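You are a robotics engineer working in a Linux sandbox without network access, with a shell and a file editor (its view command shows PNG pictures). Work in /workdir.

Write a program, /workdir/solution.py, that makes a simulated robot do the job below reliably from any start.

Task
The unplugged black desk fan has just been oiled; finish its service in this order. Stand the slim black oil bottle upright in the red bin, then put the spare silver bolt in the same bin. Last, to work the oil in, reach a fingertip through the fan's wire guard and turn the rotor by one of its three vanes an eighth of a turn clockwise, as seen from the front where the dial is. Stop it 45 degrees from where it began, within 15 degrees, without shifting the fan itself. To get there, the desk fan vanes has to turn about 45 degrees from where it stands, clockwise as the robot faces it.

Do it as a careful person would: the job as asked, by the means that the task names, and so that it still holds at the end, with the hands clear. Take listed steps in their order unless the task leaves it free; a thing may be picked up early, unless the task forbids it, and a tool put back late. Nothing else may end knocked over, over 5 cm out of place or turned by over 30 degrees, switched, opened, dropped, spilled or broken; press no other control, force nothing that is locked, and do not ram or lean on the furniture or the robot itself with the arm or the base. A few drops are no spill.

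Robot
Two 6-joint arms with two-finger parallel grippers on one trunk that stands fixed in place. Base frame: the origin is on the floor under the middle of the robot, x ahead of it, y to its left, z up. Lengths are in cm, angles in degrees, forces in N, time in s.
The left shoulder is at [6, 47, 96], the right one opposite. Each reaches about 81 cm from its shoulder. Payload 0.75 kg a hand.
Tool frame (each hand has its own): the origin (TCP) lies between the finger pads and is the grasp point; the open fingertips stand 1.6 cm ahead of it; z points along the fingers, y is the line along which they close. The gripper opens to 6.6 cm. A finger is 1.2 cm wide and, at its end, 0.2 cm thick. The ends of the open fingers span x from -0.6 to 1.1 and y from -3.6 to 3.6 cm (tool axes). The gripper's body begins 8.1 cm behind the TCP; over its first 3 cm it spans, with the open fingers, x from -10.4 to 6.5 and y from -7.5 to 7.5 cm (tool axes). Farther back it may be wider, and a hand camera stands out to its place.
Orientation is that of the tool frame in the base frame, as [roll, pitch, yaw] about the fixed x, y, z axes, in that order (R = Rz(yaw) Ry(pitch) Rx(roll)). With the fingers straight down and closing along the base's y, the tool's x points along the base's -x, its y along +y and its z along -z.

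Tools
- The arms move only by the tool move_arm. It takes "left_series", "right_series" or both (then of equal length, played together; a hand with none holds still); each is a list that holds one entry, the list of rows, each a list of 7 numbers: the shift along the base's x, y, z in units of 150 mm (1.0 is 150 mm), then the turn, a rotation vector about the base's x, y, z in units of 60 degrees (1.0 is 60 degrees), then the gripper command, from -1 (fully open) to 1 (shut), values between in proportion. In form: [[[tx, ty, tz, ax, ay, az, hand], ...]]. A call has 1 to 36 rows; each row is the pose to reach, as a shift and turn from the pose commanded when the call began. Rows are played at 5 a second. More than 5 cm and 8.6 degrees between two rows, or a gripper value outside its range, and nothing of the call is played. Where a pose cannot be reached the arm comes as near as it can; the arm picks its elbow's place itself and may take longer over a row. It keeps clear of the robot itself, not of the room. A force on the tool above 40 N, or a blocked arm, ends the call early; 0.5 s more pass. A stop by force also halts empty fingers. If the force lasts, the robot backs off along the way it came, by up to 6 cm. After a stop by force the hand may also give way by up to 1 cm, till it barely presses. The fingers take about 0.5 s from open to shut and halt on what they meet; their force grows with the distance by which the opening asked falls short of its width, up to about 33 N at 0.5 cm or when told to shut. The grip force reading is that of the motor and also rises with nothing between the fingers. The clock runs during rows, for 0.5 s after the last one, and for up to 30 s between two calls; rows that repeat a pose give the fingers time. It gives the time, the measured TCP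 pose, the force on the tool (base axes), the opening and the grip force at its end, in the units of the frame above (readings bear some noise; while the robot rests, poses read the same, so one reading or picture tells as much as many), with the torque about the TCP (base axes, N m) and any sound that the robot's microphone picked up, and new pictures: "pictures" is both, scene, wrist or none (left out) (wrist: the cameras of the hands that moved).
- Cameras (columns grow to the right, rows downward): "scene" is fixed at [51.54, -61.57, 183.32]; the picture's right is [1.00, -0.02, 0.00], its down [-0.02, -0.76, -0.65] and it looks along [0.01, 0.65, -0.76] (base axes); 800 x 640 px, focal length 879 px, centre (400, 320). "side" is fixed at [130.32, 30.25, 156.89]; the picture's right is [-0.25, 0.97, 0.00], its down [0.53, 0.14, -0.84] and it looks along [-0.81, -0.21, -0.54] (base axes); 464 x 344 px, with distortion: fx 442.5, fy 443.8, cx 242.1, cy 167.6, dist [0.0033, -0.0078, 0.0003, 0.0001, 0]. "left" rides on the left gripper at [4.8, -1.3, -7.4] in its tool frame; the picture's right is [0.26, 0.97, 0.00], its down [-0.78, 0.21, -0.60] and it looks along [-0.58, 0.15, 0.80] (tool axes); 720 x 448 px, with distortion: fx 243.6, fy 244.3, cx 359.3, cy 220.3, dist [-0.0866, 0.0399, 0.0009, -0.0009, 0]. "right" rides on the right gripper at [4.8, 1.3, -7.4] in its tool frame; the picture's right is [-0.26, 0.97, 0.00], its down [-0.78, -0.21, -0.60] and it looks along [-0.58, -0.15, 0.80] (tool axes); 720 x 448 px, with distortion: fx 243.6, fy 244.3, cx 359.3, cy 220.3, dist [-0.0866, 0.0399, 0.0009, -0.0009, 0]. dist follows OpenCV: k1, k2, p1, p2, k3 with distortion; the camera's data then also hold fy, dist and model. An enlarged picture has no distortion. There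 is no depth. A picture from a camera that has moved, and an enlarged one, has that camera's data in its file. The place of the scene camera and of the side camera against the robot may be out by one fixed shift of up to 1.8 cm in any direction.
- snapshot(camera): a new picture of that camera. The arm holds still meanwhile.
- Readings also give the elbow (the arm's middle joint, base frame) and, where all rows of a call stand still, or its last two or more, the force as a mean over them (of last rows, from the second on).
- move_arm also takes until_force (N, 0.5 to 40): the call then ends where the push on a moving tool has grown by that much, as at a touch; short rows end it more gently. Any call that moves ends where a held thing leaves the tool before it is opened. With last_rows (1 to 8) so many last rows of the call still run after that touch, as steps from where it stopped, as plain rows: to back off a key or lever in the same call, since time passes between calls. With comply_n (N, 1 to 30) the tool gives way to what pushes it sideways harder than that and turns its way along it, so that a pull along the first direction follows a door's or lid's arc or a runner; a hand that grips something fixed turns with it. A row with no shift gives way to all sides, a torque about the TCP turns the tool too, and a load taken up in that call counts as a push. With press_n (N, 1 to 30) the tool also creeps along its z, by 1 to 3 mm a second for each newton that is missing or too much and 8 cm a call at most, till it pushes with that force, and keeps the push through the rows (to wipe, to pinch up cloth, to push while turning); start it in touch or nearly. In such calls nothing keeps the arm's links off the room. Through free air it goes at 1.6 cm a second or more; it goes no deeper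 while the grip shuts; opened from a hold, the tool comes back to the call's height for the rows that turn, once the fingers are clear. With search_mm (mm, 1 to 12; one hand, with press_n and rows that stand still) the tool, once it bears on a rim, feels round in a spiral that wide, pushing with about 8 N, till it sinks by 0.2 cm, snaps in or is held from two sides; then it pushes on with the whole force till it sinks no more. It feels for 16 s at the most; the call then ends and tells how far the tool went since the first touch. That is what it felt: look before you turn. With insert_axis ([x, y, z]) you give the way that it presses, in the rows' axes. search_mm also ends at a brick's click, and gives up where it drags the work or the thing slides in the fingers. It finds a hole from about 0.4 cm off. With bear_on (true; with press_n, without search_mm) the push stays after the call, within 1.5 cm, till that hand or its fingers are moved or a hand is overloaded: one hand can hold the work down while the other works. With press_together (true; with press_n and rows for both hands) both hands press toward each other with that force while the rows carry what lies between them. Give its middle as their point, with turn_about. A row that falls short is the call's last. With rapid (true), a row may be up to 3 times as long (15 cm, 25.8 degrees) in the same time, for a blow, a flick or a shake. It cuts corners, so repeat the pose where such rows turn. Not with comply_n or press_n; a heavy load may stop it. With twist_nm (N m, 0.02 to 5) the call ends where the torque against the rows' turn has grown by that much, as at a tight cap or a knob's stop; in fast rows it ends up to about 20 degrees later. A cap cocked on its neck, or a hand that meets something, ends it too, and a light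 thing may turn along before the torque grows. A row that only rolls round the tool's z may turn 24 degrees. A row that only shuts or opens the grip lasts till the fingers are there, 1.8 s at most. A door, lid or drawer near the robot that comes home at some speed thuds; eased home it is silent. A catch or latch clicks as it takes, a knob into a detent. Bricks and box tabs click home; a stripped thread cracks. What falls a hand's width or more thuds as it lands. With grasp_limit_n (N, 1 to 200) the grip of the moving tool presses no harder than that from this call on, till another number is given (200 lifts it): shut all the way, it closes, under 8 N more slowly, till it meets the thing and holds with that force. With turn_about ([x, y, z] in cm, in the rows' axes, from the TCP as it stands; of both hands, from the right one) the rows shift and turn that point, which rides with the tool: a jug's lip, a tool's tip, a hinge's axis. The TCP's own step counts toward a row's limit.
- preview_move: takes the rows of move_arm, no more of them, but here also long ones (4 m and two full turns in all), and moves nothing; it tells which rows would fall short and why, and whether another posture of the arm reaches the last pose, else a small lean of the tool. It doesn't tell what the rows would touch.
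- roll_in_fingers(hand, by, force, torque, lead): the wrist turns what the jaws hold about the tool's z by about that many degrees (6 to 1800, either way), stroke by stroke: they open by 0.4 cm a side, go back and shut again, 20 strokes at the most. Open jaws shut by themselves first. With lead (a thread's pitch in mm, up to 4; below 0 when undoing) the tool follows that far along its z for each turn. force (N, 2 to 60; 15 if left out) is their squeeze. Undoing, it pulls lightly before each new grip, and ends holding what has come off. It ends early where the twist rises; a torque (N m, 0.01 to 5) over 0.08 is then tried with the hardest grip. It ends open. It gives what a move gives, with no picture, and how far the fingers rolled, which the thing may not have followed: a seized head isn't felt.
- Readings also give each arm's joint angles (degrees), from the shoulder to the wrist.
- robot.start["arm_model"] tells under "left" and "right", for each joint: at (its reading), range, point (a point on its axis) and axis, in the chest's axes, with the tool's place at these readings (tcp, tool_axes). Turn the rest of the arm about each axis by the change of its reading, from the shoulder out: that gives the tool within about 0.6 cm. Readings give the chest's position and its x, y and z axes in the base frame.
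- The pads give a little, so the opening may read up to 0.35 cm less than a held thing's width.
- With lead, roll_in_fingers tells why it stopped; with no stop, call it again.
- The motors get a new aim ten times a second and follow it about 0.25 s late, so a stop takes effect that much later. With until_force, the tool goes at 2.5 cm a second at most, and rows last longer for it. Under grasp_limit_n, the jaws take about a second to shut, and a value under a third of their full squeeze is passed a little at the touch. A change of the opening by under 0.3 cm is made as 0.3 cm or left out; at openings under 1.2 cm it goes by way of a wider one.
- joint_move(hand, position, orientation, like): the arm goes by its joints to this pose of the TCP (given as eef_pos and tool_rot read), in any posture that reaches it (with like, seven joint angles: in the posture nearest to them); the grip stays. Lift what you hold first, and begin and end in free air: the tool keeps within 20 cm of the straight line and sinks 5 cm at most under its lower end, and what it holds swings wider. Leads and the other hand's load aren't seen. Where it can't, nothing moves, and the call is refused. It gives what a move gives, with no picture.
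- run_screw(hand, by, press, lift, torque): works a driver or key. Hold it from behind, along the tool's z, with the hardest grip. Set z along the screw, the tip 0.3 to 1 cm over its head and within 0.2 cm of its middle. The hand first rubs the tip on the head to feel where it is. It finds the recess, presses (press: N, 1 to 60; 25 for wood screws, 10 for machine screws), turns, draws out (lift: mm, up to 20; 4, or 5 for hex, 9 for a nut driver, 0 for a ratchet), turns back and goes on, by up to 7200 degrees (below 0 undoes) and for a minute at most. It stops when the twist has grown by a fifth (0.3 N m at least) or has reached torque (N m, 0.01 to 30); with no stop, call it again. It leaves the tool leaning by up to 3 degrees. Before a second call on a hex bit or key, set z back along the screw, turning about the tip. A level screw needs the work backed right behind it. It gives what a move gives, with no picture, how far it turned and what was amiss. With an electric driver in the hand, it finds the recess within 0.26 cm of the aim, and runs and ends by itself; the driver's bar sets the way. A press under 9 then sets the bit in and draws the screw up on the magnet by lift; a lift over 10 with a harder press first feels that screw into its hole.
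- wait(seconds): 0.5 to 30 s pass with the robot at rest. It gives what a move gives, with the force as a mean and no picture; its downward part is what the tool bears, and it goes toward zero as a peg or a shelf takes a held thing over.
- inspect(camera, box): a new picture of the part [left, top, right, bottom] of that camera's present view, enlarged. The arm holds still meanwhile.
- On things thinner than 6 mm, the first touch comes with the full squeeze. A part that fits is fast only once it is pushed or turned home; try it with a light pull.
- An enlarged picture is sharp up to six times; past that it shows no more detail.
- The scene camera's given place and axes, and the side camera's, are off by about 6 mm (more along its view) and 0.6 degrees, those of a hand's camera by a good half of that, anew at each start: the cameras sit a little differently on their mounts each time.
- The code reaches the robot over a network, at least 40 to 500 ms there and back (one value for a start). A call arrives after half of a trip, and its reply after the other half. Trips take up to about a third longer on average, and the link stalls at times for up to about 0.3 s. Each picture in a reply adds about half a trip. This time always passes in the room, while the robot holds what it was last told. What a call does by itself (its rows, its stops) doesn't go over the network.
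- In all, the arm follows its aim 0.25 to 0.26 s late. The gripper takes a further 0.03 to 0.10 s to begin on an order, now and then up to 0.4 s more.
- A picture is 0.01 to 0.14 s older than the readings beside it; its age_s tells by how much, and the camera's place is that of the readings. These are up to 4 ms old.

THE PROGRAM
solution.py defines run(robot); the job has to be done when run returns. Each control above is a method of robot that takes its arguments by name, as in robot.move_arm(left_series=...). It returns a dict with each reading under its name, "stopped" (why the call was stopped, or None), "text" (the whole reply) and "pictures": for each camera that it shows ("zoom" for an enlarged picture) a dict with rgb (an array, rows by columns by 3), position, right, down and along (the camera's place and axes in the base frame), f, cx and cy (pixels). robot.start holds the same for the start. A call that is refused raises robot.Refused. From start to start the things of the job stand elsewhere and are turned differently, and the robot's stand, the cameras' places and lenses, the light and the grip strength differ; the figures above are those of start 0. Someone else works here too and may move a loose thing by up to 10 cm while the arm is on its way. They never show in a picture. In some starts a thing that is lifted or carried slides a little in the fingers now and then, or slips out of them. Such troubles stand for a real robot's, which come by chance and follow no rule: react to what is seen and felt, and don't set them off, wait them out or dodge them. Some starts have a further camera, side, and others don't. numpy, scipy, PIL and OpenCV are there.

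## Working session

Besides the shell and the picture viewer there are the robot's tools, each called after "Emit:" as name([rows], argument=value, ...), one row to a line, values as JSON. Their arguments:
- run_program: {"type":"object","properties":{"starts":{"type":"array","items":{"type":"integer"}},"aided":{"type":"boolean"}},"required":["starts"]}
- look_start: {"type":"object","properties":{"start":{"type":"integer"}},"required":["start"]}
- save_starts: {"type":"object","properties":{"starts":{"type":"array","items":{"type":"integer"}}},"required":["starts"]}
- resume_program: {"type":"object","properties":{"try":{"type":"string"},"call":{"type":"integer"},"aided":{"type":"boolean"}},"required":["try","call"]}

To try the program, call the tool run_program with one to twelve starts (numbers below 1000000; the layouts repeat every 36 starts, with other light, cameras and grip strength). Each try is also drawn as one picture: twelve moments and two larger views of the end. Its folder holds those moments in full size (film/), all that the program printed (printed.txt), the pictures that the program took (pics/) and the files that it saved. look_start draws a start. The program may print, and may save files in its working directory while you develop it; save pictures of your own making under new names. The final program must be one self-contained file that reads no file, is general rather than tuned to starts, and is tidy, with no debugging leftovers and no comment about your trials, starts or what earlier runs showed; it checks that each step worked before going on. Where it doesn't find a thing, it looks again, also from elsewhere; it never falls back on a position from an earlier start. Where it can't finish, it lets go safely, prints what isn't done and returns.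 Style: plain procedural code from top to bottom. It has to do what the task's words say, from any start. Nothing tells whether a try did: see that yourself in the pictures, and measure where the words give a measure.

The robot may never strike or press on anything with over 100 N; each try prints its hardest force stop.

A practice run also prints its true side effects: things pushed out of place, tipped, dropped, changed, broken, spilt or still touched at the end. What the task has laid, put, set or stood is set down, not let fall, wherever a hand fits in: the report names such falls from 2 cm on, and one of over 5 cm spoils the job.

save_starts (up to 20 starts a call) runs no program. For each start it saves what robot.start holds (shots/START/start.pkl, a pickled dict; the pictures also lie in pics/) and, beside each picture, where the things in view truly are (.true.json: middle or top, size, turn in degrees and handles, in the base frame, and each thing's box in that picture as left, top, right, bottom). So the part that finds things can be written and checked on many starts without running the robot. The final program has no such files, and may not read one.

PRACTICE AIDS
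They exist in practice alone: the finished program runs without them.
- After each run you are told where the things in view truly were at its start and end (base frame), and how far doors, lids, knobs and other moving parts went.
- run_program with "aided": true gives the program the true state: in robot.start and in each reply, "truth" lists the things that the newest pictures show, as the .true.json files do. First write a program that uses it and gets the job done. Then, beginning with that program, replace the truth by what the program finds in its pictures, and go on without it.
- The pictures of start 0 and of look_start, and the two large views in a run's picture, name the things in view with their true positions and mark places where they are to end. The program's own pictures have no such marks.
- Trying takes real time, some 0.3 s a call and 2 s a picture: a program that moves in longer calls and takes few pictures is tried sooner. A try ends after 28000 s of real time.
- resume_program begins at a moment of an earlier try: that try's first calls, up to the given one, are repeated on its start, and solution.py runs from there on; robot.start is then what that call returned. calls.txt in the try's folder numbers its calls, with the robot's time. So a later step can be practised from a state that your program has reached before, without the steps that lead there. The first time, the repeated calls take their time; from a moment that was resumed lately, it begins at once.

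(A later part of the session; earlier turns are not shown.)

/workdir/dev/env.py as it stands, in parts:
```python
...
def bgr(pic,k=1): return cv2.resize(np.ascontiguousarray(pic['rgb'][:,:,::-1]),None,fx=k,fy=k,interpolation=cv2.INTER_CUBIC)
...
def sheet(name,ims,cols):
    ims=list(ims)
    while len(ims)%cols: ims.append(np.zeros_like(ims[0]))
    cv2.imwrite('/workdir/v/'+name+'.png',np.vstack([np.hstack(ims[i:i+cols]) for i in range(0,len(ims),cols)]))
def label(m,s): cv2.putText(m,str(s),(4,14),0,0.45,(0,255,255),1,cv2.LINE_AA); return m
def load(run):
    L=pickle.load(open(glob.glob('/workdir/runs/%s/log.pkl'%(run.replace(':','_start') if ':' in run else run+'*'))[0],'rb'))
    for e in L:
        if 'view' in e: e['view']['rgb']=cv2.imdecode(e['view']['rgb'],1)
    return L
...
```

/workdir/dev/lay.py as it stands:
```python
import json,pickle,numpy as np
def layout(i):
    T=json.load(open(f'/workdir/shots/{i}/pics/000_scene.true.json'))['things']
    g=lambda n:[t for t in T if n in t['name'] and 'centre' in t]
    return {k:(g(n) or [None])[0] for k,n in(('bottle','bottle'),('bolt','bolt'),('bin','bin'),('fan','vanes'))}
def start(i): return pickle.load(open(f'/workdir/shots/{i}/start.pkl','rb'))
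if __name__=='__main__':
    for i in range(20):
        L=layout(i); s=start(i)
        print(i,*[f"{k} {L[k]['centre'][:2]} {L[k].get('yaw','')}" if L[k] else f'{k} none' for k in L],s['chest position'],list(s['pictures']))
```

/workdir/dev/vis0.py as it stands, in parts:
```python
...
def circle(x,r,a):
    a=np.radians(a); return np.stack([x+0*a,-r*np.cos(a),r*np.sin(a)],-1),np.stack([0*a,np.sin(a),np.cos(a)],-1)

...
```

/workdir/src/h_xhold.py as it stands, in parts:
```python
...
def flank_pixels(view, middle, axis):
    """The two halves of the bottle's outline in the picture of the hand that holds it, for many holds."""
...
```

```bash
cd /workdir; cat src/a_geom.py src/b_arm.py src/h_true.py src/z_run.py; cat dev/trace.py; cat dev/y3.py
```

```text
"""Finish the service of the desk fan: bottle into the bin, bolt into the bin, rotor turned by 45 degrees.

Lengths are in cm and angles in degrees. A pose is a pair (position, rotation matrix).
"""
import cv2
import numpy as np
from scipy.interpolate import RegularGridInterpolator
from scipy.optimize import least_squares
from scipy.spatial.transform import Rotation

X, Y, Z = np.eye(3)
OPEN, EMPTY = 6.6, 0.5  # The widest opening, and the one below which the fingers hold nothing.
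GENTLE, FIRM = 5, 200  # Limits of the grip, in N. The pads are not quite parallel and push a slipping bottle sideways.


class Trouble(Exception):
    """A step cannot be finished."""


# ---------------------------------------------------------------- geometry

def norm(v):
    return np.linalg.norm(v, axis=-1)


def unit(v):
    v = np.asarray(v, float)
    return v / norm(v)[..., None]


def sind(a):
    return np.sin(np.radians(a))


def cosd(a):
    return np.cos(np.radians(a))


def angle(y, x):
    return np.degrees(np.arctan2(y, x))


def wrap(a, period=360):
    return (a + period / 2) % period - period / 2


def turn(vector):
    """Rotation matrices of rotation vectors."""
    vector = np.asarray(vector, float)
    return Rotation.from_rotvec(vector.reshape(-1, 3), degrees=True).as_matrix().reshape(*vector.shape, 3)


def about(axis, a):
    return turn(np.multiply.outer(a, axis))


def turn_vector(R):
    return Rotation.from_matrix(R).as_rotvec(degrees=True)


def aligning(a, b):
    """The shortest rotations that bring the directions a to the direction b."""
    return turn(unit(np.cross(a, b) + 1e-9) * np.degrees(np.arccos(np.clip(a @ b, -1, 1)))[..., None])


def heading(a):
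    return np.stack([cosd(a), sind(a), 0 * np.asarray(a)], -1)


def segment(a, b, count):
    """Points along a straight edge, and its direction at each."""
    a, b = np.array(a, float), np.array(b, float)
    return a + (np.arange(count)[:, None] + 0.5) / count * (b - a), np.tile(unit(b - a), (count, 1))


def joined(parts):
    return [np.concatenate(column) for column in zip(*parts)]


def placed(points, p, R):
    """Points of a thing's own frame at one or many poses."""
    return points @ np.swapaxes(R, -1, -2) + p[..., None, :]


def raised(pose, up):
    return pose[0] + np.multiply.outer(up, Z), pose[1]


def search(cost, middle, span, count, rounds=40, keep=100, promise=None):
    """Sets of parameters within 'span' of 'middle', the cheapest first, and their costs (differential evolution).
    With a quick measure of 'promise', it begins from the best of ten times as many guesses."""
    random = np.random.default_rng(0)
    low, high = np.subtract(middle, span), np.add(middle, span)
    x = random.uniform(low, high, (10 * count if promise else count, len(low)))
    if promise:
        x = x[np.argsort(-np.concatenate([promise(x[k:k + 10000]) for k in range(0, len(x), 10000)]))[:count]]
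    x[0] = middle
    costs = np.concatenate([cost(x[k:k + 1000]) for k in range(0, count, 1000)])
    for _ in range(rounds):
        order = np.argsort(costs)[:keep]
        x, costs = x[order], costs[order]
        leader, a, b = (x[random.integers(top, size=len(x))] for top in (15, len(x), len(x)))
        trial = np.clip(x + random.uniform(0.3, 0.9, (len(x), 1)) * (leader - x + a - b), low, high)
        trial_costs = cost(trial)
        better = trial_costs < costs
        x[better], costs[better] = trial[better], trial_costs[better]
    return x[np.argsort(costs)], np.sort(costs)


# ---------------------------------------------------------------- arms

def make_arm(start, hand):
    """An arm's dimensions and its state. 'offset' and 'shift' make the readings of its joints and of its place true;
    'lag' is how far each joint rests from its aim after rising and after falling."""
    model = start["arm_model"][hand]
    point = np.array(model["point"])
    upper = point[3] - point[1]
    sign = np.sign(model["axis"][0][2])
    signs = np.array([sign, 1, 1, sign, 1, sign])
    arm = dict(hand=hand, shoulder=point[1] + start["chest position"], upper=norm(upper),
               fore=norm(point[5] - point[3]), tool=norm(model["tcp"] - point[5]),
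               crank=angle(np.hypot(*upper[:2]) * np.sign(upper[0]), upper[2]) - model["at"][1],
               limits=np.sort(np.delete(model["range"], 2, 0) * signs[:, None]).T,
               offset=np.zeros(6), shift=np.zeros(3),
               lag=np.array([[-0.16, 0, 0.2, -0.2, 0.05, -0.22], [0.16, 2.3, 1.25, 0.2, 0.55, 0.22]]),
               way=np.zeros(6), opening=start[hand + "_width"])
    take_reading(arm, start)
    arm["aim"] = arm["q"]
    return arm


def take_reading(arm, reply):
    keys = "_eef_pos", "_tool_rot", "_joint angles", "_width"
    p, rotation, joints, arm["width"] = (reply[arm["hand"] + key] for key in keys)
    R = Rotation.from_euler("xyz", rotation, degrees=True).as_matrix()
    arm["q"] = inverse(arm, p + arm["shift"], R, 1 if joints[5] > 0 else -1) + arm["offset"]
    arm["pose"] = linkage(arm, arm["q"])[2:]


def linkage(arm, q):
    """Elbow, wrist, tool point and tool rotation at joint angles q."""
    waist = about(Z, q[..., 0])
    fore = waist @ about(Y, q[..., 1] + q[..., 2])
    elbow = arm["shoulder"] + arm["upper"] * (waist @ about(Y, q[..., 1] + arm["crank"]))[..., 2]
    wrist = elbow + arm["fore"] * fore[..., 2]
    R = fore @ about(Z, q[..., 3]) @ about(Y, q[..., 4]) @ about(Z, q[..., 5])
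    return elbow, wrist, wrist + arm["tool"] * R[..., 2], R


def inverse(arm, p, R, branch=1):
    """Joint angles for tool poses, elbow up. Beyond reach the elbow comes out bent the wrong way."""
    d = p - arm["tool"] * R[..., 2] - arm["shoulder"]
    a, b = arm["upper"], arm["fore"]
    short = ((a + b) ** 2 - norm(d) ** 2) / (2 * a * b)
    bend = np.sign(short) * np.degrees(np.arccos(np.maximum(1 - np.abs(short), -1)))
    waist = angle(d[..., 1], d[..., 0])
    lean = angle(norm(d[..., :2]), d[..., 2]) - angle(b * sind(bend), a + b * cosd(bend))
    W = np.swapaxes(about(Z, waist) @ about(Y, lean + bend), -1, -2) @ R
    return np.stack([waist, lean - arm["crank"], bend + arm["crank"],
                     angle(branch * W[..., 1, 2], branch * W[..., 0, 2]),
                     branch * np.degrees(np.arccos(np.clip(W[..., 2, 2], -1, 1))),
                     angle(branch * W[..., 2, 1], -branch * W[..., 2, 0])], -1)


def joint_margin(arm, q):
    """Degrees left to the joint limits, to a straight elbow and to a straight wrist."""
    q = q - arm["offset"]
    to_limit = np.minimum(q - arm["limits"][0], arm["limits"][1] - q).min(-1) - 4
    return np.minimum(to_limit, np.minimum(q[..., 2] - arm["crank"] - 26, q[..., 4] - 10))


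def grip_command(arm):
    return float(np.clip(1 - 2 * arm["opening"] / OPEN, -1, 1))


def play(robot, arm, path, opening=None, hold=0, learn=0.7, ease=False, **options):
    """Run through a list of joint angles, aiming past each joint's dead band so that the tool gets there."""
    hand, before = arm["hand"], arm["q"]
    arm["opening"] = arm["opening"] if opening is None else opening
    aims, way, last = [arm["aim"]], np.zeros(6), arm["q"]
    lag = arm["lag"].mean(0) if ease else arm["q"] - arm["aim"]
    for q in path:
        moves = np.abs(q - last) > 0.04
        way = np.where(moves, np.sign(q - last), way)
        lag = np.where(way > 0, arm["lag"][0], np.where(way < 0, arm["lag"][1], lag))
        last = np.where(moves, q, last)
        _, _, p, R = linkage(arm, np.array([aims[-1], last - lag]))
        count = int(max(norm(p[1] - p[0]) / 4, norm(turn_vector(R[1] @ R[0].T)) / 7.5)) + 1
        aims += list(np.linspace(aims[-1], last - lag, count + 1)[1:])
    aims += [aims[-1]] * hold
    for first in range(0, len(aims) - 1, 36):
        _, _, p, R = linkage(arm, np.array(aims[first:first + 37]) - arm["offset"])
        grip = np.full(len(p) - 1, grip_command(arm))
        rows = np.column_stack([(p[1:] - p[0]) / 15, turn_vector(R[1:] @ R[0].T) / 60, grip])
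        reply = robot.move_arm(**{hand + "_series": [rows.tolist()]}, **options)
        take_reading(arm, reply)
        if reply["stopped"] or "out of reach" in reply["text"]:
            arm["aim"], arm["way"] = arm["q"] - arm["lag"].mean(0), np.zeros(6)
            return False
    arm["aim"] = aims[-1]
    miss = np.clip(arm["q"] - last, -1.5, 1.5) * np.abs(way)
    reversed_nearby = (way * arm["way"] < 0) & (np.abs(arm["q"] - before).max() < 6)
    arm["lag"] += learn * miss * [(way > 0) | ~reversed_nearby, (way < 0) | ~reversed_nearby]
    arm["lag"][1] = np.maximum(arm["lag"][1], arm["lag"][0] + 0.1)
    arm["way"] = np.where(way != 0, way, arm["way"])
    return True


def straight(arm, start, goal, step):
    """Joint angles along the straight way between two tool poses."""
    shift, swing = goal[0] - start[0], turn_vector(goal[1] @ start[1].T)
    count = int(max(norm(shift) / step, norm(swing) / (2.5 * step))) + 1
    share = np.arange(1, count + 1)[:, None] / count
    return inverse(arm, start[0] + share * shift, turn(share * swing) @ start[1])


def move(robot, arm, goal, step=2.0, **options):
    """Go straight to a tool pose. Friction alone can cause a stop by force, so the move is taken up once more."""
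    return any(play(robot, arm, straight(arm, arm["pose"], goal, step), **options) for _ in range(2))


# ---------------------------------------------------------------- calibrating the arms on the fan's guard
# The errors are nine for each arm (six joints and the shoulder's place) and three for the fan (x, y and its turn).

ERROR_SIZES = np.array([2, 0.5, 0.5, 5, 2.5, 3, 1, 0.6, 1] * 2 + [4, 4, 3])
ARM_ERRORS = {"left": slice(0, 9), "right": slice(9, 18)}

# Places from which a hand camera looks at the guard, in unlike postures. Headings count from the way to the fan.
GUARD_VIEWS = {"left": [(32, 3, 108, 45, 85, 70), (46, 4, 124, 25, 85, -150), (47, 2, 123, -5, 75, 10),
                        (46, 6, 105, -50, 65, -65), (46, 4, 110, -55, 100, -90)],
               "right": [(47, -23, 113, 20, 25, 15), (47, -47, 112, 15, 70, 115), (47, -19, 120, 65, 90, 95),
                         (47, -33, 124, -35, 85, 145), (46, -14, 109, -10, 90, 125)]}


def expected_guard(sight, errors):
    """The guard's pose in the tool frame, if the readings have these errors."""
    error = errors[ARM_ERRORS[sight["arm"]["hand"]]]
    p, R = linkage(sight["arm"], sight["q"] + error[:6])[2:]
    return (sight["rim"] + errors[18:] * [1, 1, 0] - p - error[6:]) @ R, R.T @ about(Z, errors[20])


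def misfit(sight, errors, with_roll=True):
    """How far the guard is seen from where it is expected, in units of the usual scatter."""
    p, R = expected_guard(sight, errors)
    twist = turn_vector(R.T @ sight["guard"][1])
    return np.r_[(sight["guard"][0] - p) / 0.2, with_roll * wrap(twist[0], WIRE_PITCH) / 0.8, twist[1:] / 1.2]


def explain_sights(sights):
    """The errors that account for the sights of the guard, or None if too few of them agree."""
    def residuals(x, chosen, with_roll):
        return np.concatenate([misfit(sights[k], x, with_roll) for k in chosen] + [x / ERROR_SIZES])

    errors, agreed = 0 * ERROR_SIZES, []
    for pivot_share in (1, 0, 0.5, 1):
        for k, sight in enumerate(sights):
            if k not in agreed:
                guess = expected_guard(sight, errors)
                pivot = guess[0] + pivot_share * (sight["view"]["position"] - guess[0])
                guard, score = find_guard(sight["view"], guess, pivot)
                if score > sight["score"]:
                    sight.update(guard=guard, score=score)
        clear = [k for k, sight in enumerate(sights) if sight["score"] > 0.3]
        for with_roll, loss in ((False, "soft_l1"), (True, "cauchy")):
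            errors = least_squares(residuals, errors, loss=loss, f_scale=2, args=(clear, with_roll)).x
        agreed = [k for k in clear if norm(misfit(sights[k], errors)) < 6]
        if len(agreed) == len(sights):
            break
    hands = [sights[k]["arm"]["hand"] for k in agreed]
    return errors if min(map(hands.count, ARM_ERRORS)) >= 3 else None


def calibrate_arms(robot, arms, world):
    """Correct both arms' readings, so that they and the fan agree. False if the guard was not seen well enough."""
    rim, sights = world["foot"][0] + FOOT_TO_RIM, []
    for hand, arm in arms.items():
        for x, y, z, facing, tilt, spin in GUARD_VIEWS[hand]:
            stand_off(robot, arm, world, (x, y, z, facing + angle(rim[1] - y, rim[0] - x), tilt, spin))
            sights.append(dict(view=take_picture(robot, arm), q=arm["q"], arm=arm, rim=rim, score=0))
        stand_off(robot, arm, world, LOOKOUTS[hand][0])
    errors = explain_sights(sights)
    if errors is None:
        return False
    for hand, arm in arms.items():
        joints, shift = np.split(errors[ARM_ERRORS[hand]], [6])
        arm.update(offset=joints, shift=shift, shoulder=arm["shoulder"] + shift,
                   q=arm["q"] + joints, aim=arm["aim"] + joints)
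        arm["pose"] = linkage(arm, arm["q"])[2:]
    world["foot"] = world["foot"][0] + errors[18:] * [1, 1, 0], np.eye(3)
    return True


# ---------------------------------------------------------------- the job

def get_ready(robot, arms, shifts, world):
    """Find the hand cameras' places and the fan, and calibrate the arms on it."""
    pictures = robot.start["pictures"]
    for hand, arm in arms.items():
        find_mount(arm, pictures[hand])
    world.update(locate([{**pictures[camera], "name": camera} for camera in shifts], world, shifts))
    for _ in range(3):
        if "foot" in world and calibrate_arms(robot, arms, world):
            return
        survey(robot, arms, shifts, world)
    raise Trouble("the fan's guard cannot be made out")


def give_up(robot, arms, world, reason):
    """Say what is left to do, and set down whatever a hand still holds."""
    steps = ["the %s into the bin" % name for name in RODS if not is_put_away(world, name)] + ["the rotor's turn"]
    print("Not done: %s; %s." % (", ".join(steps), reason))
    for arm in arms.values():
        if arm["opening"] == 0 and arm["width"] > EMPTY:
            name = "bolt" if is_put_away(world, "bottle") else "bottle"
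            sink(robot, arm, name)
            let_go(robot, arm, name)


def run(robot):
    arms = {hand: make_arm(robot.start, hand) for hand in ("left", "right")}
    shifts = {camera: np.zeros(3) for camera in ("scene", "side") if camera in robot.start["pictures"]}
    world = {}
    try:
        get_ready(robot, arms, shifts, world)
        fill_bin(robot, arms, shifts, world)
        turned = turn_rotor(robot, arms, shifts, world)
        print("Done: bottle and bolt are in the bin, and the rotor has turned by %.0f degrees." % turned)
    except (Trouble, robot.Refused) as trouble:
        give_up(robot, arms, world, trouble)


# ================= dev tracing (not part of the solution)
import pickle, time, functools, traceback
np.set_printoptions(precision=1, suppress=True, linewidth=220)
LOG = []; STATE = dict(truth=None, calls=0, t=0, arms={}, world={}, load=None, tag='', reply=None)
def _tr(name):
    key = {'foot': 'vanes'}.get(name, name)
    c = [t for t in STATE['truth'] or [] if key in t['name'] and 'centre' in t and ('rework' in t['name'] or name != 'bin')]
    return c[0] if c else None
def _err(name, pose):
    t = _tr(name)
    if t is None: return '%s' % pose[0]
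    c = np.array(t['centre']) + {'bin': [0, 0, -3], 'foot': [3.6, 0, -26.5]}.get(name, 0)
    return '%s d%s' % (pose[0], pose[0] - c)
OUT = []; T0 = time.time()
def say(*a): OUT.append(' '.join(map(str, ('[%d %.0fs]' % (STATE['calls'], STATE['t']),) + a)))
class Spy:
    def __init__(s, r): s.r = r; s.start = r.start; s.Refused = r.Refused; STATE['truth'] = r.start.get('truth')
    def __getattr__(s, k):
        def f(*a, **kw):
            rep = getattr(s.r, k)(*a, **kw); STATE['calls'] += 1; STATE['t'] = rep.get('time_s', STATE['t'])
            STATE['pics'] = STATE.get('pics', 0) + len(rep.get('pictures') or {})
            if k == 'move_arm': STATE['reply'] = rep
            if rep.get('truth'): STATE['truth'] = rep['truth']
            if rep.get('stopped') or 'out of reach' in rep['text']: say('STOP', rep.get('stopped'), rep['text'][:160].replace('\n', ' '))
            for line in rep['text'].split('\n'):
                if 'sound' in line.lower() or 'heard' in line.lower(): say('SOUND', line[:120])
            return rep
        return f
def _keep(tag, view, **kw):
    v = {k: x for k, x in view.items() if k != 'colours'}
    v['rgb'] = cv2.imencode('.png', v['rgb'])[1]
    arms = {h: {k: a[k] for k in ('q', 'pose', 'width', 'shoulder', 'offset', 'shift')} for h, a in STATE['arms'].items()}
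    LOG.append(dict(tag=tag, call=STATE['calls'], view=v, truth=STATE['truth'], arms=arms, world=dict(STATE['world']), load=STATE['load'] and dict(STATE['load']), **kw))
def _wrap(name, after=None, before=None):
    if name not in globals(): return
    f = globals()[name]
    def g(*a, **k):
        pre = before(*a, **k) if before else None
        r = f(*a, **k)
        if after: after(r, pre, *a, **k)
        return r
    globals()[name] = g
def _tag(name): return lambda *a, **k: STATE.update(tag=name)
for _n in ('survey', 'still_there', 'watch', 'face_fan', 'track_guard'): _wrap(_n, before=_tag(_n))
_wrap('get_ready', before=lambda robot, arms, shifts, world: STATE.update(arms=arms, world=world))
_wrap('look', lambda r, pre, robot, arm: _keep(STATE['tag'], r, hand=arm['hand']))
_wrap('fixed_views', lambda r, pre, *a: [_keep(STATE['tag'], v) for v in r])
def _explain(r, pre, sights):
    for g in sights: _keep('guard', g['view'], hand=g['arm']['hand'], q=g['q'], rim=g['rim'], guard=g.get('guard'), score=g['score'])
    say('CAL', *['%d(%.0f)' % (100 * g['score'], norm(misfit(g, r)) if r is not None and 'guard' in g else -1) for g in sights], r, r is not None and _err('foot', (sights[0]['rim'] + r[18:] * [1, 1, 0] - FOOT_TO_RIM,)))
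_wrap('explain_sights', _explain)
_scores = []
_wrap('refit', lambda r, pre, v, w, n, *a, **k: _scores.append('%.2f' % r[1]))
def _find(r, pre, views, w, n, last=None):
    if r: _scores.clear(); [refit(v, {**w, n: r}, n, near(2 + 2 * (n == 'bin'), 12), 200) for v in views]
    say(' find', n, r and _err(n, r), '' if not r or n == 'foot' else 'yaw %.0f' % angle(*r[1][1::-1, 0 if r[1][2, 2] > .7 else 2]), 'LYING' * bool(r and n == 'bottle' and r[1][2, 2] < .7), *_scores[-len(views):]); _scores.clear()
_wrap('find', _find)
_wrap('still_there', lambda r, pre, robot, arm, w, n: say(' still', n, r, _err(n, w[n]), 'moved', w[n][0] - pre[0], _scores[-1]), lambda robot, arm, w, n: w[n])
_wrap('plan_carry', lambda r, pre, arm, w, n, *a, **k: say(' plan', n, arm['hand'], 'relay' if r['partner'] else 'direct', '%.2f' % r['cost'], 'grip', r['grip'], 'rest', r['rest'][0], 'gap %.1f fall %.1f slope %.0f' % (r['gap'], r['fall'], np.degrees(np.arccos(-r['spot'][1][2, 2])))) if r['cost'] < BLOCKED or len(a) > 1 else 0)
def _tips(arm): return placed(np.array([(x, s * arm['width'] / 2, 1.61) for x in (.86, -.11) for s in (1, -1)]), *arm['pose'])[:, 2].min()
_wrap('touch_down', lambda r, pre, robot, arm, pose, *a: say(' touch', r and round(r, 2), 'off', arm['pose'][0] - pose[0], 'tips z %.2f' % _tips(arm), STATE['reply'][arm['hand'] + '_wrist_force'], 'w', arm['width']))
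_wrap('pinch_low', lambda r, pre, robot, arm, pose: say(' pinch', arm['pose'][0] - pre, 'tips z %.2f' % _tips(arm), 'roll %.2f' % arm['pose'][1][2, 1], 'w', arm['width']), lambda robot, arm, pose: arm['pose'][0])
def _picked(r, pre, robot, plan, w, conf):
    n = plan['name']
    STATE['load'] = r and {**r, 'hand': plan['arm']['hand']}
    say('PICK', n, plan['arm']['hand'], '>' * bool(plan['partner']), 'conf' * bool(conf), r and (r['hold'][0], 'ax %.0f' % angle(r['hold'][1][2], r['hold'][1][0])), 'w', plan['arm']['width'])
_wrap('pick_up', _picked)
_wrap('put_back', lambda r, pre, *a: say('BACK'))
_wrap('lower', lambda r, pre, *a: say('LOWER', r))
_wrap('grip', lambda r, pre, robot, arm, n, pose: say(' grip', n, 'w', arm['width'], 'f', STATE['reply'][arm['hand'] + '_grasp_force']))
def _watched(r, pre, robot, arms, shifts, arm):
    L = STATE['load']; say(' watch', _err(L['name'], held_pose(arm, L['hold'])), 'tilt', (_tr(L['name']) or {}).get('tilt'), 'w', arm['width'])
_wrap('watch', _watched)
_wrap('put_down', lambda r, pre, robot, arms, shifts, plan, w, l: (say('PUT', l['name'], w.get(l['name'], [None])[0], 'w', plan['arm']['width']), STATE.update(load=None)))
def _track(r, pre, robot, arm, fan, depth):
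    t = _tr('foot') or {}; p, R = arm['pose']; Q = (p + R @ TIP - r[0][0]) @ upright(r[0])[1]; LOG[-1].update(fan0=fan, fan=r[0], depth=depth)
    say(' guard d%.1f sc %.2f tip x %.2f r %.2f a %.1f jump %.2f' % (depth, r[1], Q[0], norm(Q[1:]), angle(Q[2], -Q[1]), norm((p + R @ TIP - fan[0]) @ upright(fan)[1] - Q)), 'true', t.get('pivot'), t.get('axis'), t.get('now'))
_wrap('track_guard', _track)
def _face(r, pre, *a):
    LOG[-1].update(fan=r[0]); say('FACE', r[0][0], turn_vector(r[0][1]), 'vane', r[1], 'true', (_tr('foot') or {}).get('now'))
_wrap('face_fan', _face)
_run = run
def run(robot):
    try: _run(Spy(robot))
    except Exception: print(traceback.format_exc())
    finally: pickle.dump(LOG, open('log.pkl', 'wb')); open('trace.txt', 'w').write('\n'.join(OUT) + '\n'); print('wall %.0f cpu %.0f pics %d' % (time.time() - T0, time.process_time(), STATE.get('pics', 0)))


def _al(h): return (RODS['bottle']['grip'] - h[0]) @ h[1]
def _seen(r, pre, view, hold, pattern, swing, *a):
    h = r[0]; arm = STATE['holder']; T = _tr('bottle') or {}; p, R = arm['pose']
    _keep('hold', view, hand=arm['hand'], hold=hold, fit=h, first=swing < 5, w=arm['width'])
    say(' hold', 'first' if swing < 5 else 'later', 'w %.2f ax %.0f turn %.1f along %.1f->%.1f d %.1f tilt %.0f true' % (arm['width'], angle(hold[1][2], hold[1][0]), wrap(angle(h[1][2], h[1][0]) - angle(hold[1][2], hold[1][0])), _al(hold), _al(h), norm(h[0] - hold[0]), np.degrees(np.arccos((R @ h[1])[2]))), T.get('tilt'), _err('bottle', (p + R @ h[0],)), 'f', STATE['force'])
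_wrap('see_hold', _seen)
def _shot(r, pre, robot, arm): STATE['force'] = STATE['reply'][arm['hand'] + '_grasp_force']
_wrap('take_picture', _shot, before=lambda robot, arm: STATE.update(holder=arm))
exec(open('/workdir/dev/env.py').read())
run=sys.argv[1]; ims=[]
for n in sys.argv[2:]:
    f=glob.glob('/workdir/runs/%s/pics/%s_*.png'%(run,n))[0]
    m=cv2.imread(f); m=np.clip(255*(m/255.)**0.7,0,255).astype(np.uint8)
    ims.append(label(cv2.resize(m,(640,398)),f.split('/')[-1]))
    j=json.load(open(f[:-4]+'.json')); print(n,{k:np.round(j[k],2).tolist() for k in j if k in('position','along','right')})
sheet('y3',ims,2)
```

```bash
cd /workdir; cat dev/env.py; cat src/c_cam.py; sed -n 1,60p runs/052_start2060/trace.txt | cut -c1-190
```

```text
"""dev environment: loads src/*.py into one namespace"""
import glob,pickle,json,sys,time
sys.path.insert(0,'/workdir/dev')
for _f in sorted(glob.glob(__import__('os').environ.get('SRC','/workdir/src')+'/[a-z]_*.py')): exec(compile(open(_f).read(),_f,'exec'))
import lay
np.set_printoptions(precision=2,suppress=True,linewidth=200)
def bgr(pic,k=1): return cv2.resize(np.ascontiguousarray(pic['rgb'][:,:,::-1]),None,fx=k,fy=k,interpolation=cv2.INTER_CUBIC)
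def dots(m,pic,P,col=(0,0,255),k=1,r=1):
    for u in project(pic,P).reshape(-1,2):
        if np.abs(u).max()<3000: cv2.circle(m,tuple(int(v*16) for v in u*k-.5),int(r*16),col,-1,cv2.LINE_AA,4)
    return m
def crop(m,pic,p,half,k=1,size=None):
    u=(project(pic,p)*k).astype(int); h=int(half*k*pic['f']/norm(np.array(p)-pic['position']))
    c=cv2.getRectSubPix(m,(2*h,2*h),(float(u[0]),float(u[1])))
    return cv2.resize(c,(size,size),interpolation=cv2.INTER_CUBIC) if size else c
def sheet(name,ims,cols):
    ims=list(ims)
    while len(ims)%cols: ims.append(np.zeros_like(ims[0]))
    cv2.imwrite('/workdir/v/'+name+'.png',np.vstack([np.hstack(ims[i:i+cols]) for i in range(0,len(ims),cols)]))
def label(m,s): cv2.putText(m,str(s),(4,14),0,0.45,(0,255,255),1,cv2.LINE_AA); return m
def load(run):
    L=pickle.load(open(glob.glob('/workdir/runs/%s/log.pkl'%(run.replace(':','_start') if ':' in run else run+'*'))[0],'rb'))
    for e in L:
        if 'view' in e: e['view']['rgb']=cv2.imdecode(e['view']['rgb'],1)
    return L
def tr(truth,name):
    c=[t for t in truth or [] if {'foot':'vanes','bin':'rework bin'}.get(name,name) in t['name'] and 'centre' in t]
    return c[0] if c else None
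# ---------------------------------------------------------------- cameras and edge fitting

AXES = ("right", "down", "along")
BINS = 12


def project(picture, points):
    d = np.asarray(points, float) - picture["position"]
    depth = np.maximum(d @ picture["along"], 0.3)
    x, y = d @ picture["right"] / depth, d @ picture["down"] / depth
    k1, k2, p1, p2, _ = picture.get("dist", np.zeros(5))
    r = np.minimum(x * x + y * y, 4)
    radial = 1 + k1 * r + k2 * r * r
    x, y = x * radial + 2 * p1 * x * y + p2 * (r + 2 * x * x), y * radial + p1 * (r + 2 * y * y) + 2 * p2 * x * y
    return np.stack([picture["f"] * x + picture["cx"], picture.get("fy", picture["f"]) * y + picture["cy"]], -1)


def carried(camera, p, R):
    """The camera after its frame has been turned by R and shifted by p."""
    return {**camera, "position": R @ camera["position"] + p, **{k: R @ camera[k] for k in AXES}}


def edge_maps(rgb, mask):
    """Edge strength, freed of contrast, in one map for each direction."""
    image = cv2.GaussianBlur(np.sqrt(rgb.astype(np.float32) + 4), (0, 0), 0.7)
    gx, gy = cv2.Sobel(image, -1, 1, 0) / 8, cv2.Sobel(image, -1, 0, 1) / 8
    xx, yy, xy = (gx * gx).mean(2), (gy * gy).mean(2), (gx * gy).mean(2)
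    energy = xx + yy + 1e-9
    strength = mask * energy / (cv2.GaussianBlur(energy, (0, 0), 2.5) + 4 * np.percentile(energy, 20) + 0.002)
    return [(strength * (0.5 + 0.5 * ((xx - yy) * cosd(a) + 2 * xy * sind(a)) / energy) ** 6).astype(np.float32)
            for a in np.arange(BINS) * 360 / BINS]


def edge_field(maps, blur):
    around = (2 * int(3 * blur + 4) + 1,) * 2
    field = np.array([cv2.GaussianBlur(m, (0, 0), blur) - 0.6 * cv2.blur(m, around) for m in maps])
    field[:, [0, -1]] = 0
    return field * np.float32(np.hypot(blur, 1))


def edge_response(field, pixels, normals):
    height = field.shape[1]
    layer = np.round(angle(normals[..., 1], normals[..., 0]) * BINS / 180) % BINS
    u, v = pixels[..., 0] - 0.5, np.clip(pixels[..., 1] - 0.5, 0, height - 1) + layer * height
    return cv2.remap(field.reshape(BINS * height, -1), u.astype(np.float32), v.astype(np.float32), cv2.INTER_LINEAR)


def edge_pixels(picture, points, tangents):
    pixels = project(picture, points)
    along = unit(project(picture, points + 0.01 * tangents) - pixels + 1e-12)
    return pixels, along[..., ::-1] * [-1, 1]


def fit_edges(picture, model, spread, blurs, starts=100, mask=1):
    """Parameters, near zero by 'spread', that lay model(parameters) = (points, tangents, weights) on the edges."""
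    spread, size = np.array(spread, float), len(spread)
    trials = np.random.default_rng(0).normal(size=(starts, size))
    trials[0] = best = np.zeros(size)
    maps = edge_maps(picture["rgb"], mask)
    for blur in blurs:
        field = edge_field(maps, blur)
        points, tangents, weights = model(best * spread)
        pixels, normals = edge_pixels(picture, points, tangents)
        slope = np.stack([100 * (project(picture, model((best + 0.01 * e) * spread)[0]) - pixels)
                          for e in np.eye(size)], -1)
        across = np.einsum("pk,pkn->pn", normals, slope)
        products = (across[:, :, None] * across[:, None]).reshape(len(points), -1)
        prior = weights.sum() / 300
        for _ in range(10):
            places = pixels + ((trials - best) @ slope.reshape(-1, size).T).reshape(len(trials), -1, 2)
            here, ahead, behind = [weights * edge_response(field, places + k * normals, normals)
                                   for k in (0, 0.5, -0.5)]
            curvature = ((np.maximum(here, 0) + 0.03 * weights) @ products).reshape(-1, size, size) / (blur * blur + 1)
            pull = (ahead - behind) @ across - prior * trials
            trials = trials + np.linalg.solve(curvature + prior * np.eye(size), pull[..., None])[..., 0]
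        scores = here.sum(1) - 0.5 * prior * (trials ** 2).sum(1)
        trials = trials[np.argsort(-scores)[:max(3, len(trials) // 3)]]
        best = trials[0]
    return best * spread, scores.max() / weights.sum()


# ---------------------------------------------------------------- hand cameras

FINGER_EDGES = [((0.86, 0, 1.62), (-0.11, 0, 1.6), 12), ((0.86, 0.18, 1.62), (1.72, 2.08, -2.7), 30),
                ((-0.11, -0.02, 1.6), (-2.4, 0.62, -4.68), 30), ((0.24, 0.17, -0.13), (-1.69, 0.7, -5.52), 15),
                ((-1.69, 0.7, -5.52), (0.29, 0.73, -5.51), 10), ((0.24, 0.17, -0.13), (0.82, 0.49, -3.2), 10)]
FINGER_HULLS = [[(1, -0.2, 1.8), (-0.3, -0.2, 1.8), (1, 0.3, 1.8), (-2.8, 0.4, -5.5), (2.1, 2.7, -3.7),
                 (2.1, 0.5, -3.7), (-2, 3, -5.5)],
                [(2.1, 2.7, -3.7), (2.1, 0.5, -3.7), (3.3, 0.6, -4.6), (3.3, 3, -4.6), (3.3, 0.6, -6), (2.5, 3, -6),
                 (-2.8, 0.4, -5.5), (-2, 3, -6)]]


def find_mount(arm, picture):
    """Find the hand camera's true place on the tool from the fingers in its picture."""
    p, R = arm["pose"]
    camera = carried(picture, -R.T @ p, R.T)
    points, tangents = joined([segment(*edge) for edge in FINGER_EDGES])
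    points = points + Y * arm["width"] / 2
    points, tangents = [np.r_[v, v * [1, -1, 1]] for v in (points, tangents)]
    eye = camera["position"]

    def model(x):
        return (points - eye) @ turn(x[:3]).T + eye + x[3:], tangents, np.ones(len(points))

    x, _ = fit_edges(camera, model, [0.35, 0.35, 0.35, 0.4, 0.3, 0.45], (8, 4, 2, 1))
    back = turn(-x[:3])
    arm["mount"] = {"position": eye - back @ x[3:], **{k: back @ camera[k] for k in AXES}}


def tool_view(arm, picture):
    """A hand camera's picture with its true place on the tool, and a mask of what the fingers leave free."""
    view = {**picture, **arm["mount"], "free": np.ones(picture["rgb"].shape[:2], np.uint8)}
    for hull in FINGER_HULLS:
        for side in (-1, 1):
            outline = project(view, (hull + Y * arm["width"] / 2) * [1, side, 1])
            cv2.fillConvexPoly(view["free"], cv2.convexHull(outline.astype(np.int32)), 0)
    return view


def take_picture(robot, arm):
    """Let the arm settle and take a picture with its camera, in the tool frame."""
    reply = robot.move_arm(**{arm["hand"] + "_series": [[[0] * 6 + [grip_command(arm)]]]}, pictures="wrist")
    take_reading(arm, reply)
    return tool_view(arm, reply["pictures"][arm["hand"]])


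def look(robot, arm):
    view = take_picture(robot, arm)
    return carried(view, *arm["pose"])


[0 0s]  find bin [61.   3.8 85. ] d[ 0.5 -1.3  0. ] yaw -175  0.57 0.18
[0 0s]  find foot [ 73.4 -21.6  85. ] d[ 0.5 -1.6  0. ]   0.21 0.01
[0 0s]  find bottle [51.1 -6.2 91.5] d[ 0.4 -1.4  0. ] yaw 0  0.44 -0.00
[0 0s]  find bolt [ 51.3 -25.2  85.8] d[ 0.6 -1.2 -0.1] yaw -129  0.35 0.07
[27 126s] CAL 40(3) 50(2) 50(2) 42(3) 45(1) 62(1) 43(1) 61(1) 59(1) 59(1) [ 0.2  0.4  0.3 -1.6 -1.3  3.4  0.1 -0.   0.8  0.5  0.1  0.1 -2.7 -0.9 -3.9 -0.1 -0.   0.  -0.3  0.9 -0.2] [ 73.2 -2
[31 144s]  find bin [61.2  4.3 85. ] d[ 0.7 -0.8  0. ] yaw -175  0.58 0.37 0.57 0.18
[31 144s]  find foot [ 73.1 -20.8  85. ] d[ 0.2 -0.8  0. ]   0.12 0.20 0.21 -0.01
[31 144s]  find bottle [51.2 -5.5 91.5] d[ 0.5 -0.7  0. ] yaw 1  0.21 0.36 0.42 -0.01
[31 144s]  find bolt [ 51.1 -24.5  85.8] d[ 0.4 -0.5 -0.1] yaw -125  0.07 0.27 0.36 0.07
[31 144s]  plan bottle left direct 1.27 grip [ -0.8  50.1  19.4 -30.1] rest [61.3  0.5 91.5] gap 0.0 fall 0.0 slope 54
[31 144s]  plan bottle right direct 1.23 grip [ 0.2 44.  24.3  1.4] rest [58.8 -1.  91.5] gap 0.0 fall 0.0 slope 50
[31 144s]  plan bottle right relay 0.50 grip [ -1.7  35.3 -17.3 -35.3] rest [51.8 -2.3 91.5] gap 0.0 fall 0.0 slope 39
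[31 144s]  plan bottle left direct 1.29 grip [ -0.8  45.3  29.1 -57. ] rest [61.3  0.6 91.5] gap 0.0 fall 0.0 slope 54
[33 180s]  still bottle True [51.1 -5.  91.5] d[ 0.4 -0.2  0. ] moved [-0.1  0.4  0. ] 0.44
[35 184s]  still bottle True [51.2 -5.  91.5] d[ 0.5 -0.2  0. ] moved [0.1 0.  0. ] 0.46
[39 192s]  hold first w 3.37 ax -140 turn -0.1 along 0.0->0.1 d 0.4 tilt 0 true 0 [51.1 -5.2 91.4] d[ 0.4 -0.4 -0.1] f 4.9
[39 192s]  grip bottle w 3.37 f 4.9
[41 194s]  hold later w 3.37 ax -140 turn 0.0 along 0.1->0.1 d 0.1 tilt 0 true 0 [51.1 -5.3 93.9] d[ 0.4 -0.5 -0.2] f 4.9
[41 194s] PICK bottle right   (array([ 0.6,  0. , -0. ]), 'ax -140') w 3.37
[41 194s]  plan bottle right direct 0.97 grip [-1.3 43.7 21.7 -3.2] rest [58.5 -1.2 91.5] gap 0.0 fall 0.0 slope 50
[43 204s]  hold later w 3.33 ax -140 turn -2.1 along 0.1->-0.2 d 0.3 tilt 3 true 1 [ 57.2 -11.8  98.7] d[ 0.5 -0.3  0.2] f 3.8
[45 208s]  hold later w 3.33 ax -140 turn 0.5 along 0.1->0.1 d 0.2 tilt 0 true 0 [ 56.2  -8.5 101.9] d[ 0.4 -0.5 -0.1] f 3.9
[47 211s]  hold later w 3.33 ax -140 turn -0.5 along 0.1->-0.0 d 0.1 tilt 0 true 1 [ 58.5  -1.4 101.8] d[ 0.5 -0.4  0.1] f 3.8
[50 213s]  watch [ 58.5  -1.4 101.7] d[ 0.5 -0.5  0. ] tilt 1 w 3.33
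[50 213s]  find bin [61.2  4.2 85. ] d[ 0.7 -0.9  0. ] yaw -176  0.58 0.52 0.14
[69 231s]  touch None off [0.1 0.  3.2] tips z 93.76 [-17.6, -12.2, -5.1] w 3.32
[70 231s]  hold later w 3.32 ax -140 turn -0.3 along 0.1->0.0 d 0.1 tilt 0 true 1 [58.7 -1.2 95.1] d[ 0.5 -0.4  0. ] f 3.4
[82 242s]  touch None off [0.1 0.4 0.3] tips z 90.81 [-17.4, -13.8, -3.5] w 3.3
[83 242s]  hold later w 3.30 ax -140 turn 35.0 along 0.1->0.5 d 1.0 tilt 36 true 2 [59.2  0.  92.1] d[ 1.   0.3 -0.2] f 2.8
[83 242s] LOWER False
[85 247s]  hold later w 3.30 ax -105 turn -35.0 along 0.5->0.1 d 1.0 tilt 0 true 3 [ 58.8  -1.2 100.8] d[ 0.5 -0.4 -0.2] f 3.3
[85 247s]  plan bottle right direct 0.93 grip [-0.7 26.6  7.   4.4] rest [58.6 -1.2 91.5] gap 0.0 fall 0.0 slope 50
[87 259s]  hold later w 3.30 ax -140 turn -4.9 along 0.1->-0.2 d 0.3 tilt 3 true 1 [ 58.4  -0.1 103.1] d[ 0.5 -0.4  0.2] f 3.2
[89 263s]  hold later w 3.30 ax -140 turn -4.3 along 0.1->-0.2 d 0.3 tilt 4 true 2 [ 58.   -0.5 101.9] d[ 0.5 -0.4  0.1] f 3.2
[91 266s]  hold later w 3.30 ax -140 turn -4.6 along 0.1->-0.2 d 0.3 tilt 5 true 3 [ 58.7  -1.3 101.8] d[ 0.6 -0.4  0.1] f 3.6
[94 268s]  watch [ 58.7  -1.3 101.6] d[ 0.6 -0.4 -0. ] tilt 3 w 3.3
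[94 268s]  find bin [61.3  4.2 85. ] d[ 0.8 -0.9  0. ] yaw -176  0.59 0.52 0.14
[112 285s]  touch None off [-0.  -0.1  3.4] tips z 93.96 [-8.5, -6.8, -3.5] w 3.3
[113 286s]  hold later w 3.30 ax -140 turn -4.4 along 0.1->-0.1 d 0.3 tilt 4 true 3 [58.5 -1.2 95.5] d[ 0.4 -0.5  0.1] f 2.7
[126 297s]  touch None off [ 0.   0.2 -0.1] tips z 90.44 [-9.4, -8.3, -4.4] w 3.3
[127 297s]  hold later w 3.30 ax -140 turn 35.0 along 0.1->-0.4 d 0.8 tilt 36 true 1 [58.9 -0.6 92.3] d[ 0.8 -0.1  0.4] f 3.3
[127 297s] LOWER False
[129 302s]  hold later w 3.30 ax -105 turn -35.0 along -0.4->-0.0 d 0.7 tilt 1 true 2 [ 58.6  -1.3 100.9] d[ 0.5 -0.4 -0. ] f 3.0
[129 302s]  plan bottle right direct 0.99 grip [ -1.2  24.3 -24.4 -51.9] rest [58.5 -1.3 91.5] gap 0.0 fall 0.0 slope 50
[131 313s]  hold later w 3.30 ax -140 turn -2.5 along -0.0->-0.1 d 0.1 tilt 0 true 1 [ 57.1   0.2 103.1] d[ 0.5 -0.6  0.1] f 3.1
[133 316s]  hold later w 3.30 ax -140 turn -1.2 along -0.0->0.0 d 0.2 tilt 2 true 2 [ 57.    0.2 103.3] d[ 0.5 -0.6 -0. ] f 3.0
[135 320s]  hold later w 3.30 ax -140 turn -3.5 along -0.0->-0.3 d 0.3 tilt 3 true 1 [ 58.5  -1.2 101.7] d[ 0.6 -0.3  0.2] f 3.2
[138 321s]  watch [ 58.4  -1.3 101.4] d[ 0.5 -0.4 -0.1] tilt 1 w 3.3
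[138 321s]  find bin [61.2  4.2 85. ] d[ 0.7 -0.9  0. ] yaw -176  0.58 0.52 0.14
[155 337s]  touch 4.5 off [0.3 0.2 5.1] tips z 95.52 [-17.8, -13.4, -5.6] w 3.3
[156 338s]  hold later w 3.30 ax -140 turn -3.8 along -0.0->-0.3 d 0.3 tilt 3 true 0 [58.9 -1.1 97.2] d[ 0.6 -0.4  0.3] f 3.3
[156 338s] LOWER False
[158 341s]  hold later w 3.30 ax -140 turn -3.7 along -0.0->-0.3 d 0.3 tilt 4 true 1 [ 58.6  -1.4 101.5] d[ 0.6 -0.4  0.3] f 3.1
[158 341s]  plan bottle right direct 0.99 grip [  0.4   3.4 -14.   97.8] rest [58.5 -1.3 91.5] gap 0.0 fall 0.0 slope 50
[160 353s]  hold later w 3.30 ax -140 turn -2.2 along -0.0->-0.1 d 0.2 tilt 1 true 1 [ 58.5  -1.2 102.5] d[ 0.5 -0.4  0.1] f 3.7
[162 357s]  hold later w 3.30 ax -140 turn -2.6 along -0.0->-0.2 d 0.2 tilt 3 true 1 [ 58.5  -1.2 101.2] d[ 0.5 -0.4  0.1] f 3.1
[164 360s]  hold later w 3.30 ax -140 turn -0.7 along -0.0->0.0 d 0.2 tilt 1 true 1 [ 58.3  -1.5 101.1] d[ 0.5 -0.5 -0.1] f 3.2
[167 361s]  watch [ 58.4  -1.4 101.1] d[ 0.5 -0.4 -0.1] tilt 1 w 3.3
[167 361s]  find bin [61.2  4.3 85. ] d[ 0.7 -0.8  0. ] yaw -176  0.58 0.51 0.14
[184 378s]  touch None off [-0.1  0.1  3.3] tips z 93.72 [-16.5, -11.8, -5.7] w 3.3
```

```bash
cd /workdir; cat > dev/w1.py <<'EOF'
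exec(open('/workdir/dev/env.py').read())
ims=[]
for run,calls in (('052:2060',(70,83,127,241)),('052:2037',(112,125,168,212))):
    L=[e for e in load(run) if e['tag']=='hold']
    for e in L:
        if e['call'] in calls:
            v=e['view']; m=np.clip(255*(bgr(v)/255.)**0.6,0,255).astype(np.uint8)
            for h,col in ((e['hold'],(0,255,0)),(e['fit'],(255,255,0))):
                px=flank_pixels(v,h[0][None],h[1][None])
                for u in px.reshape(-1,2):
                    if np.abs(u).max()<3000: cv2.circle(m,tuple(int(x) for x in u),1,col,-1)
            ims.append(label(m,'%s %d'%(run,e['call'])))
sheet('w1',ims,2)
EOF
python3 dev/w1.py
```

```text
(no output)
```

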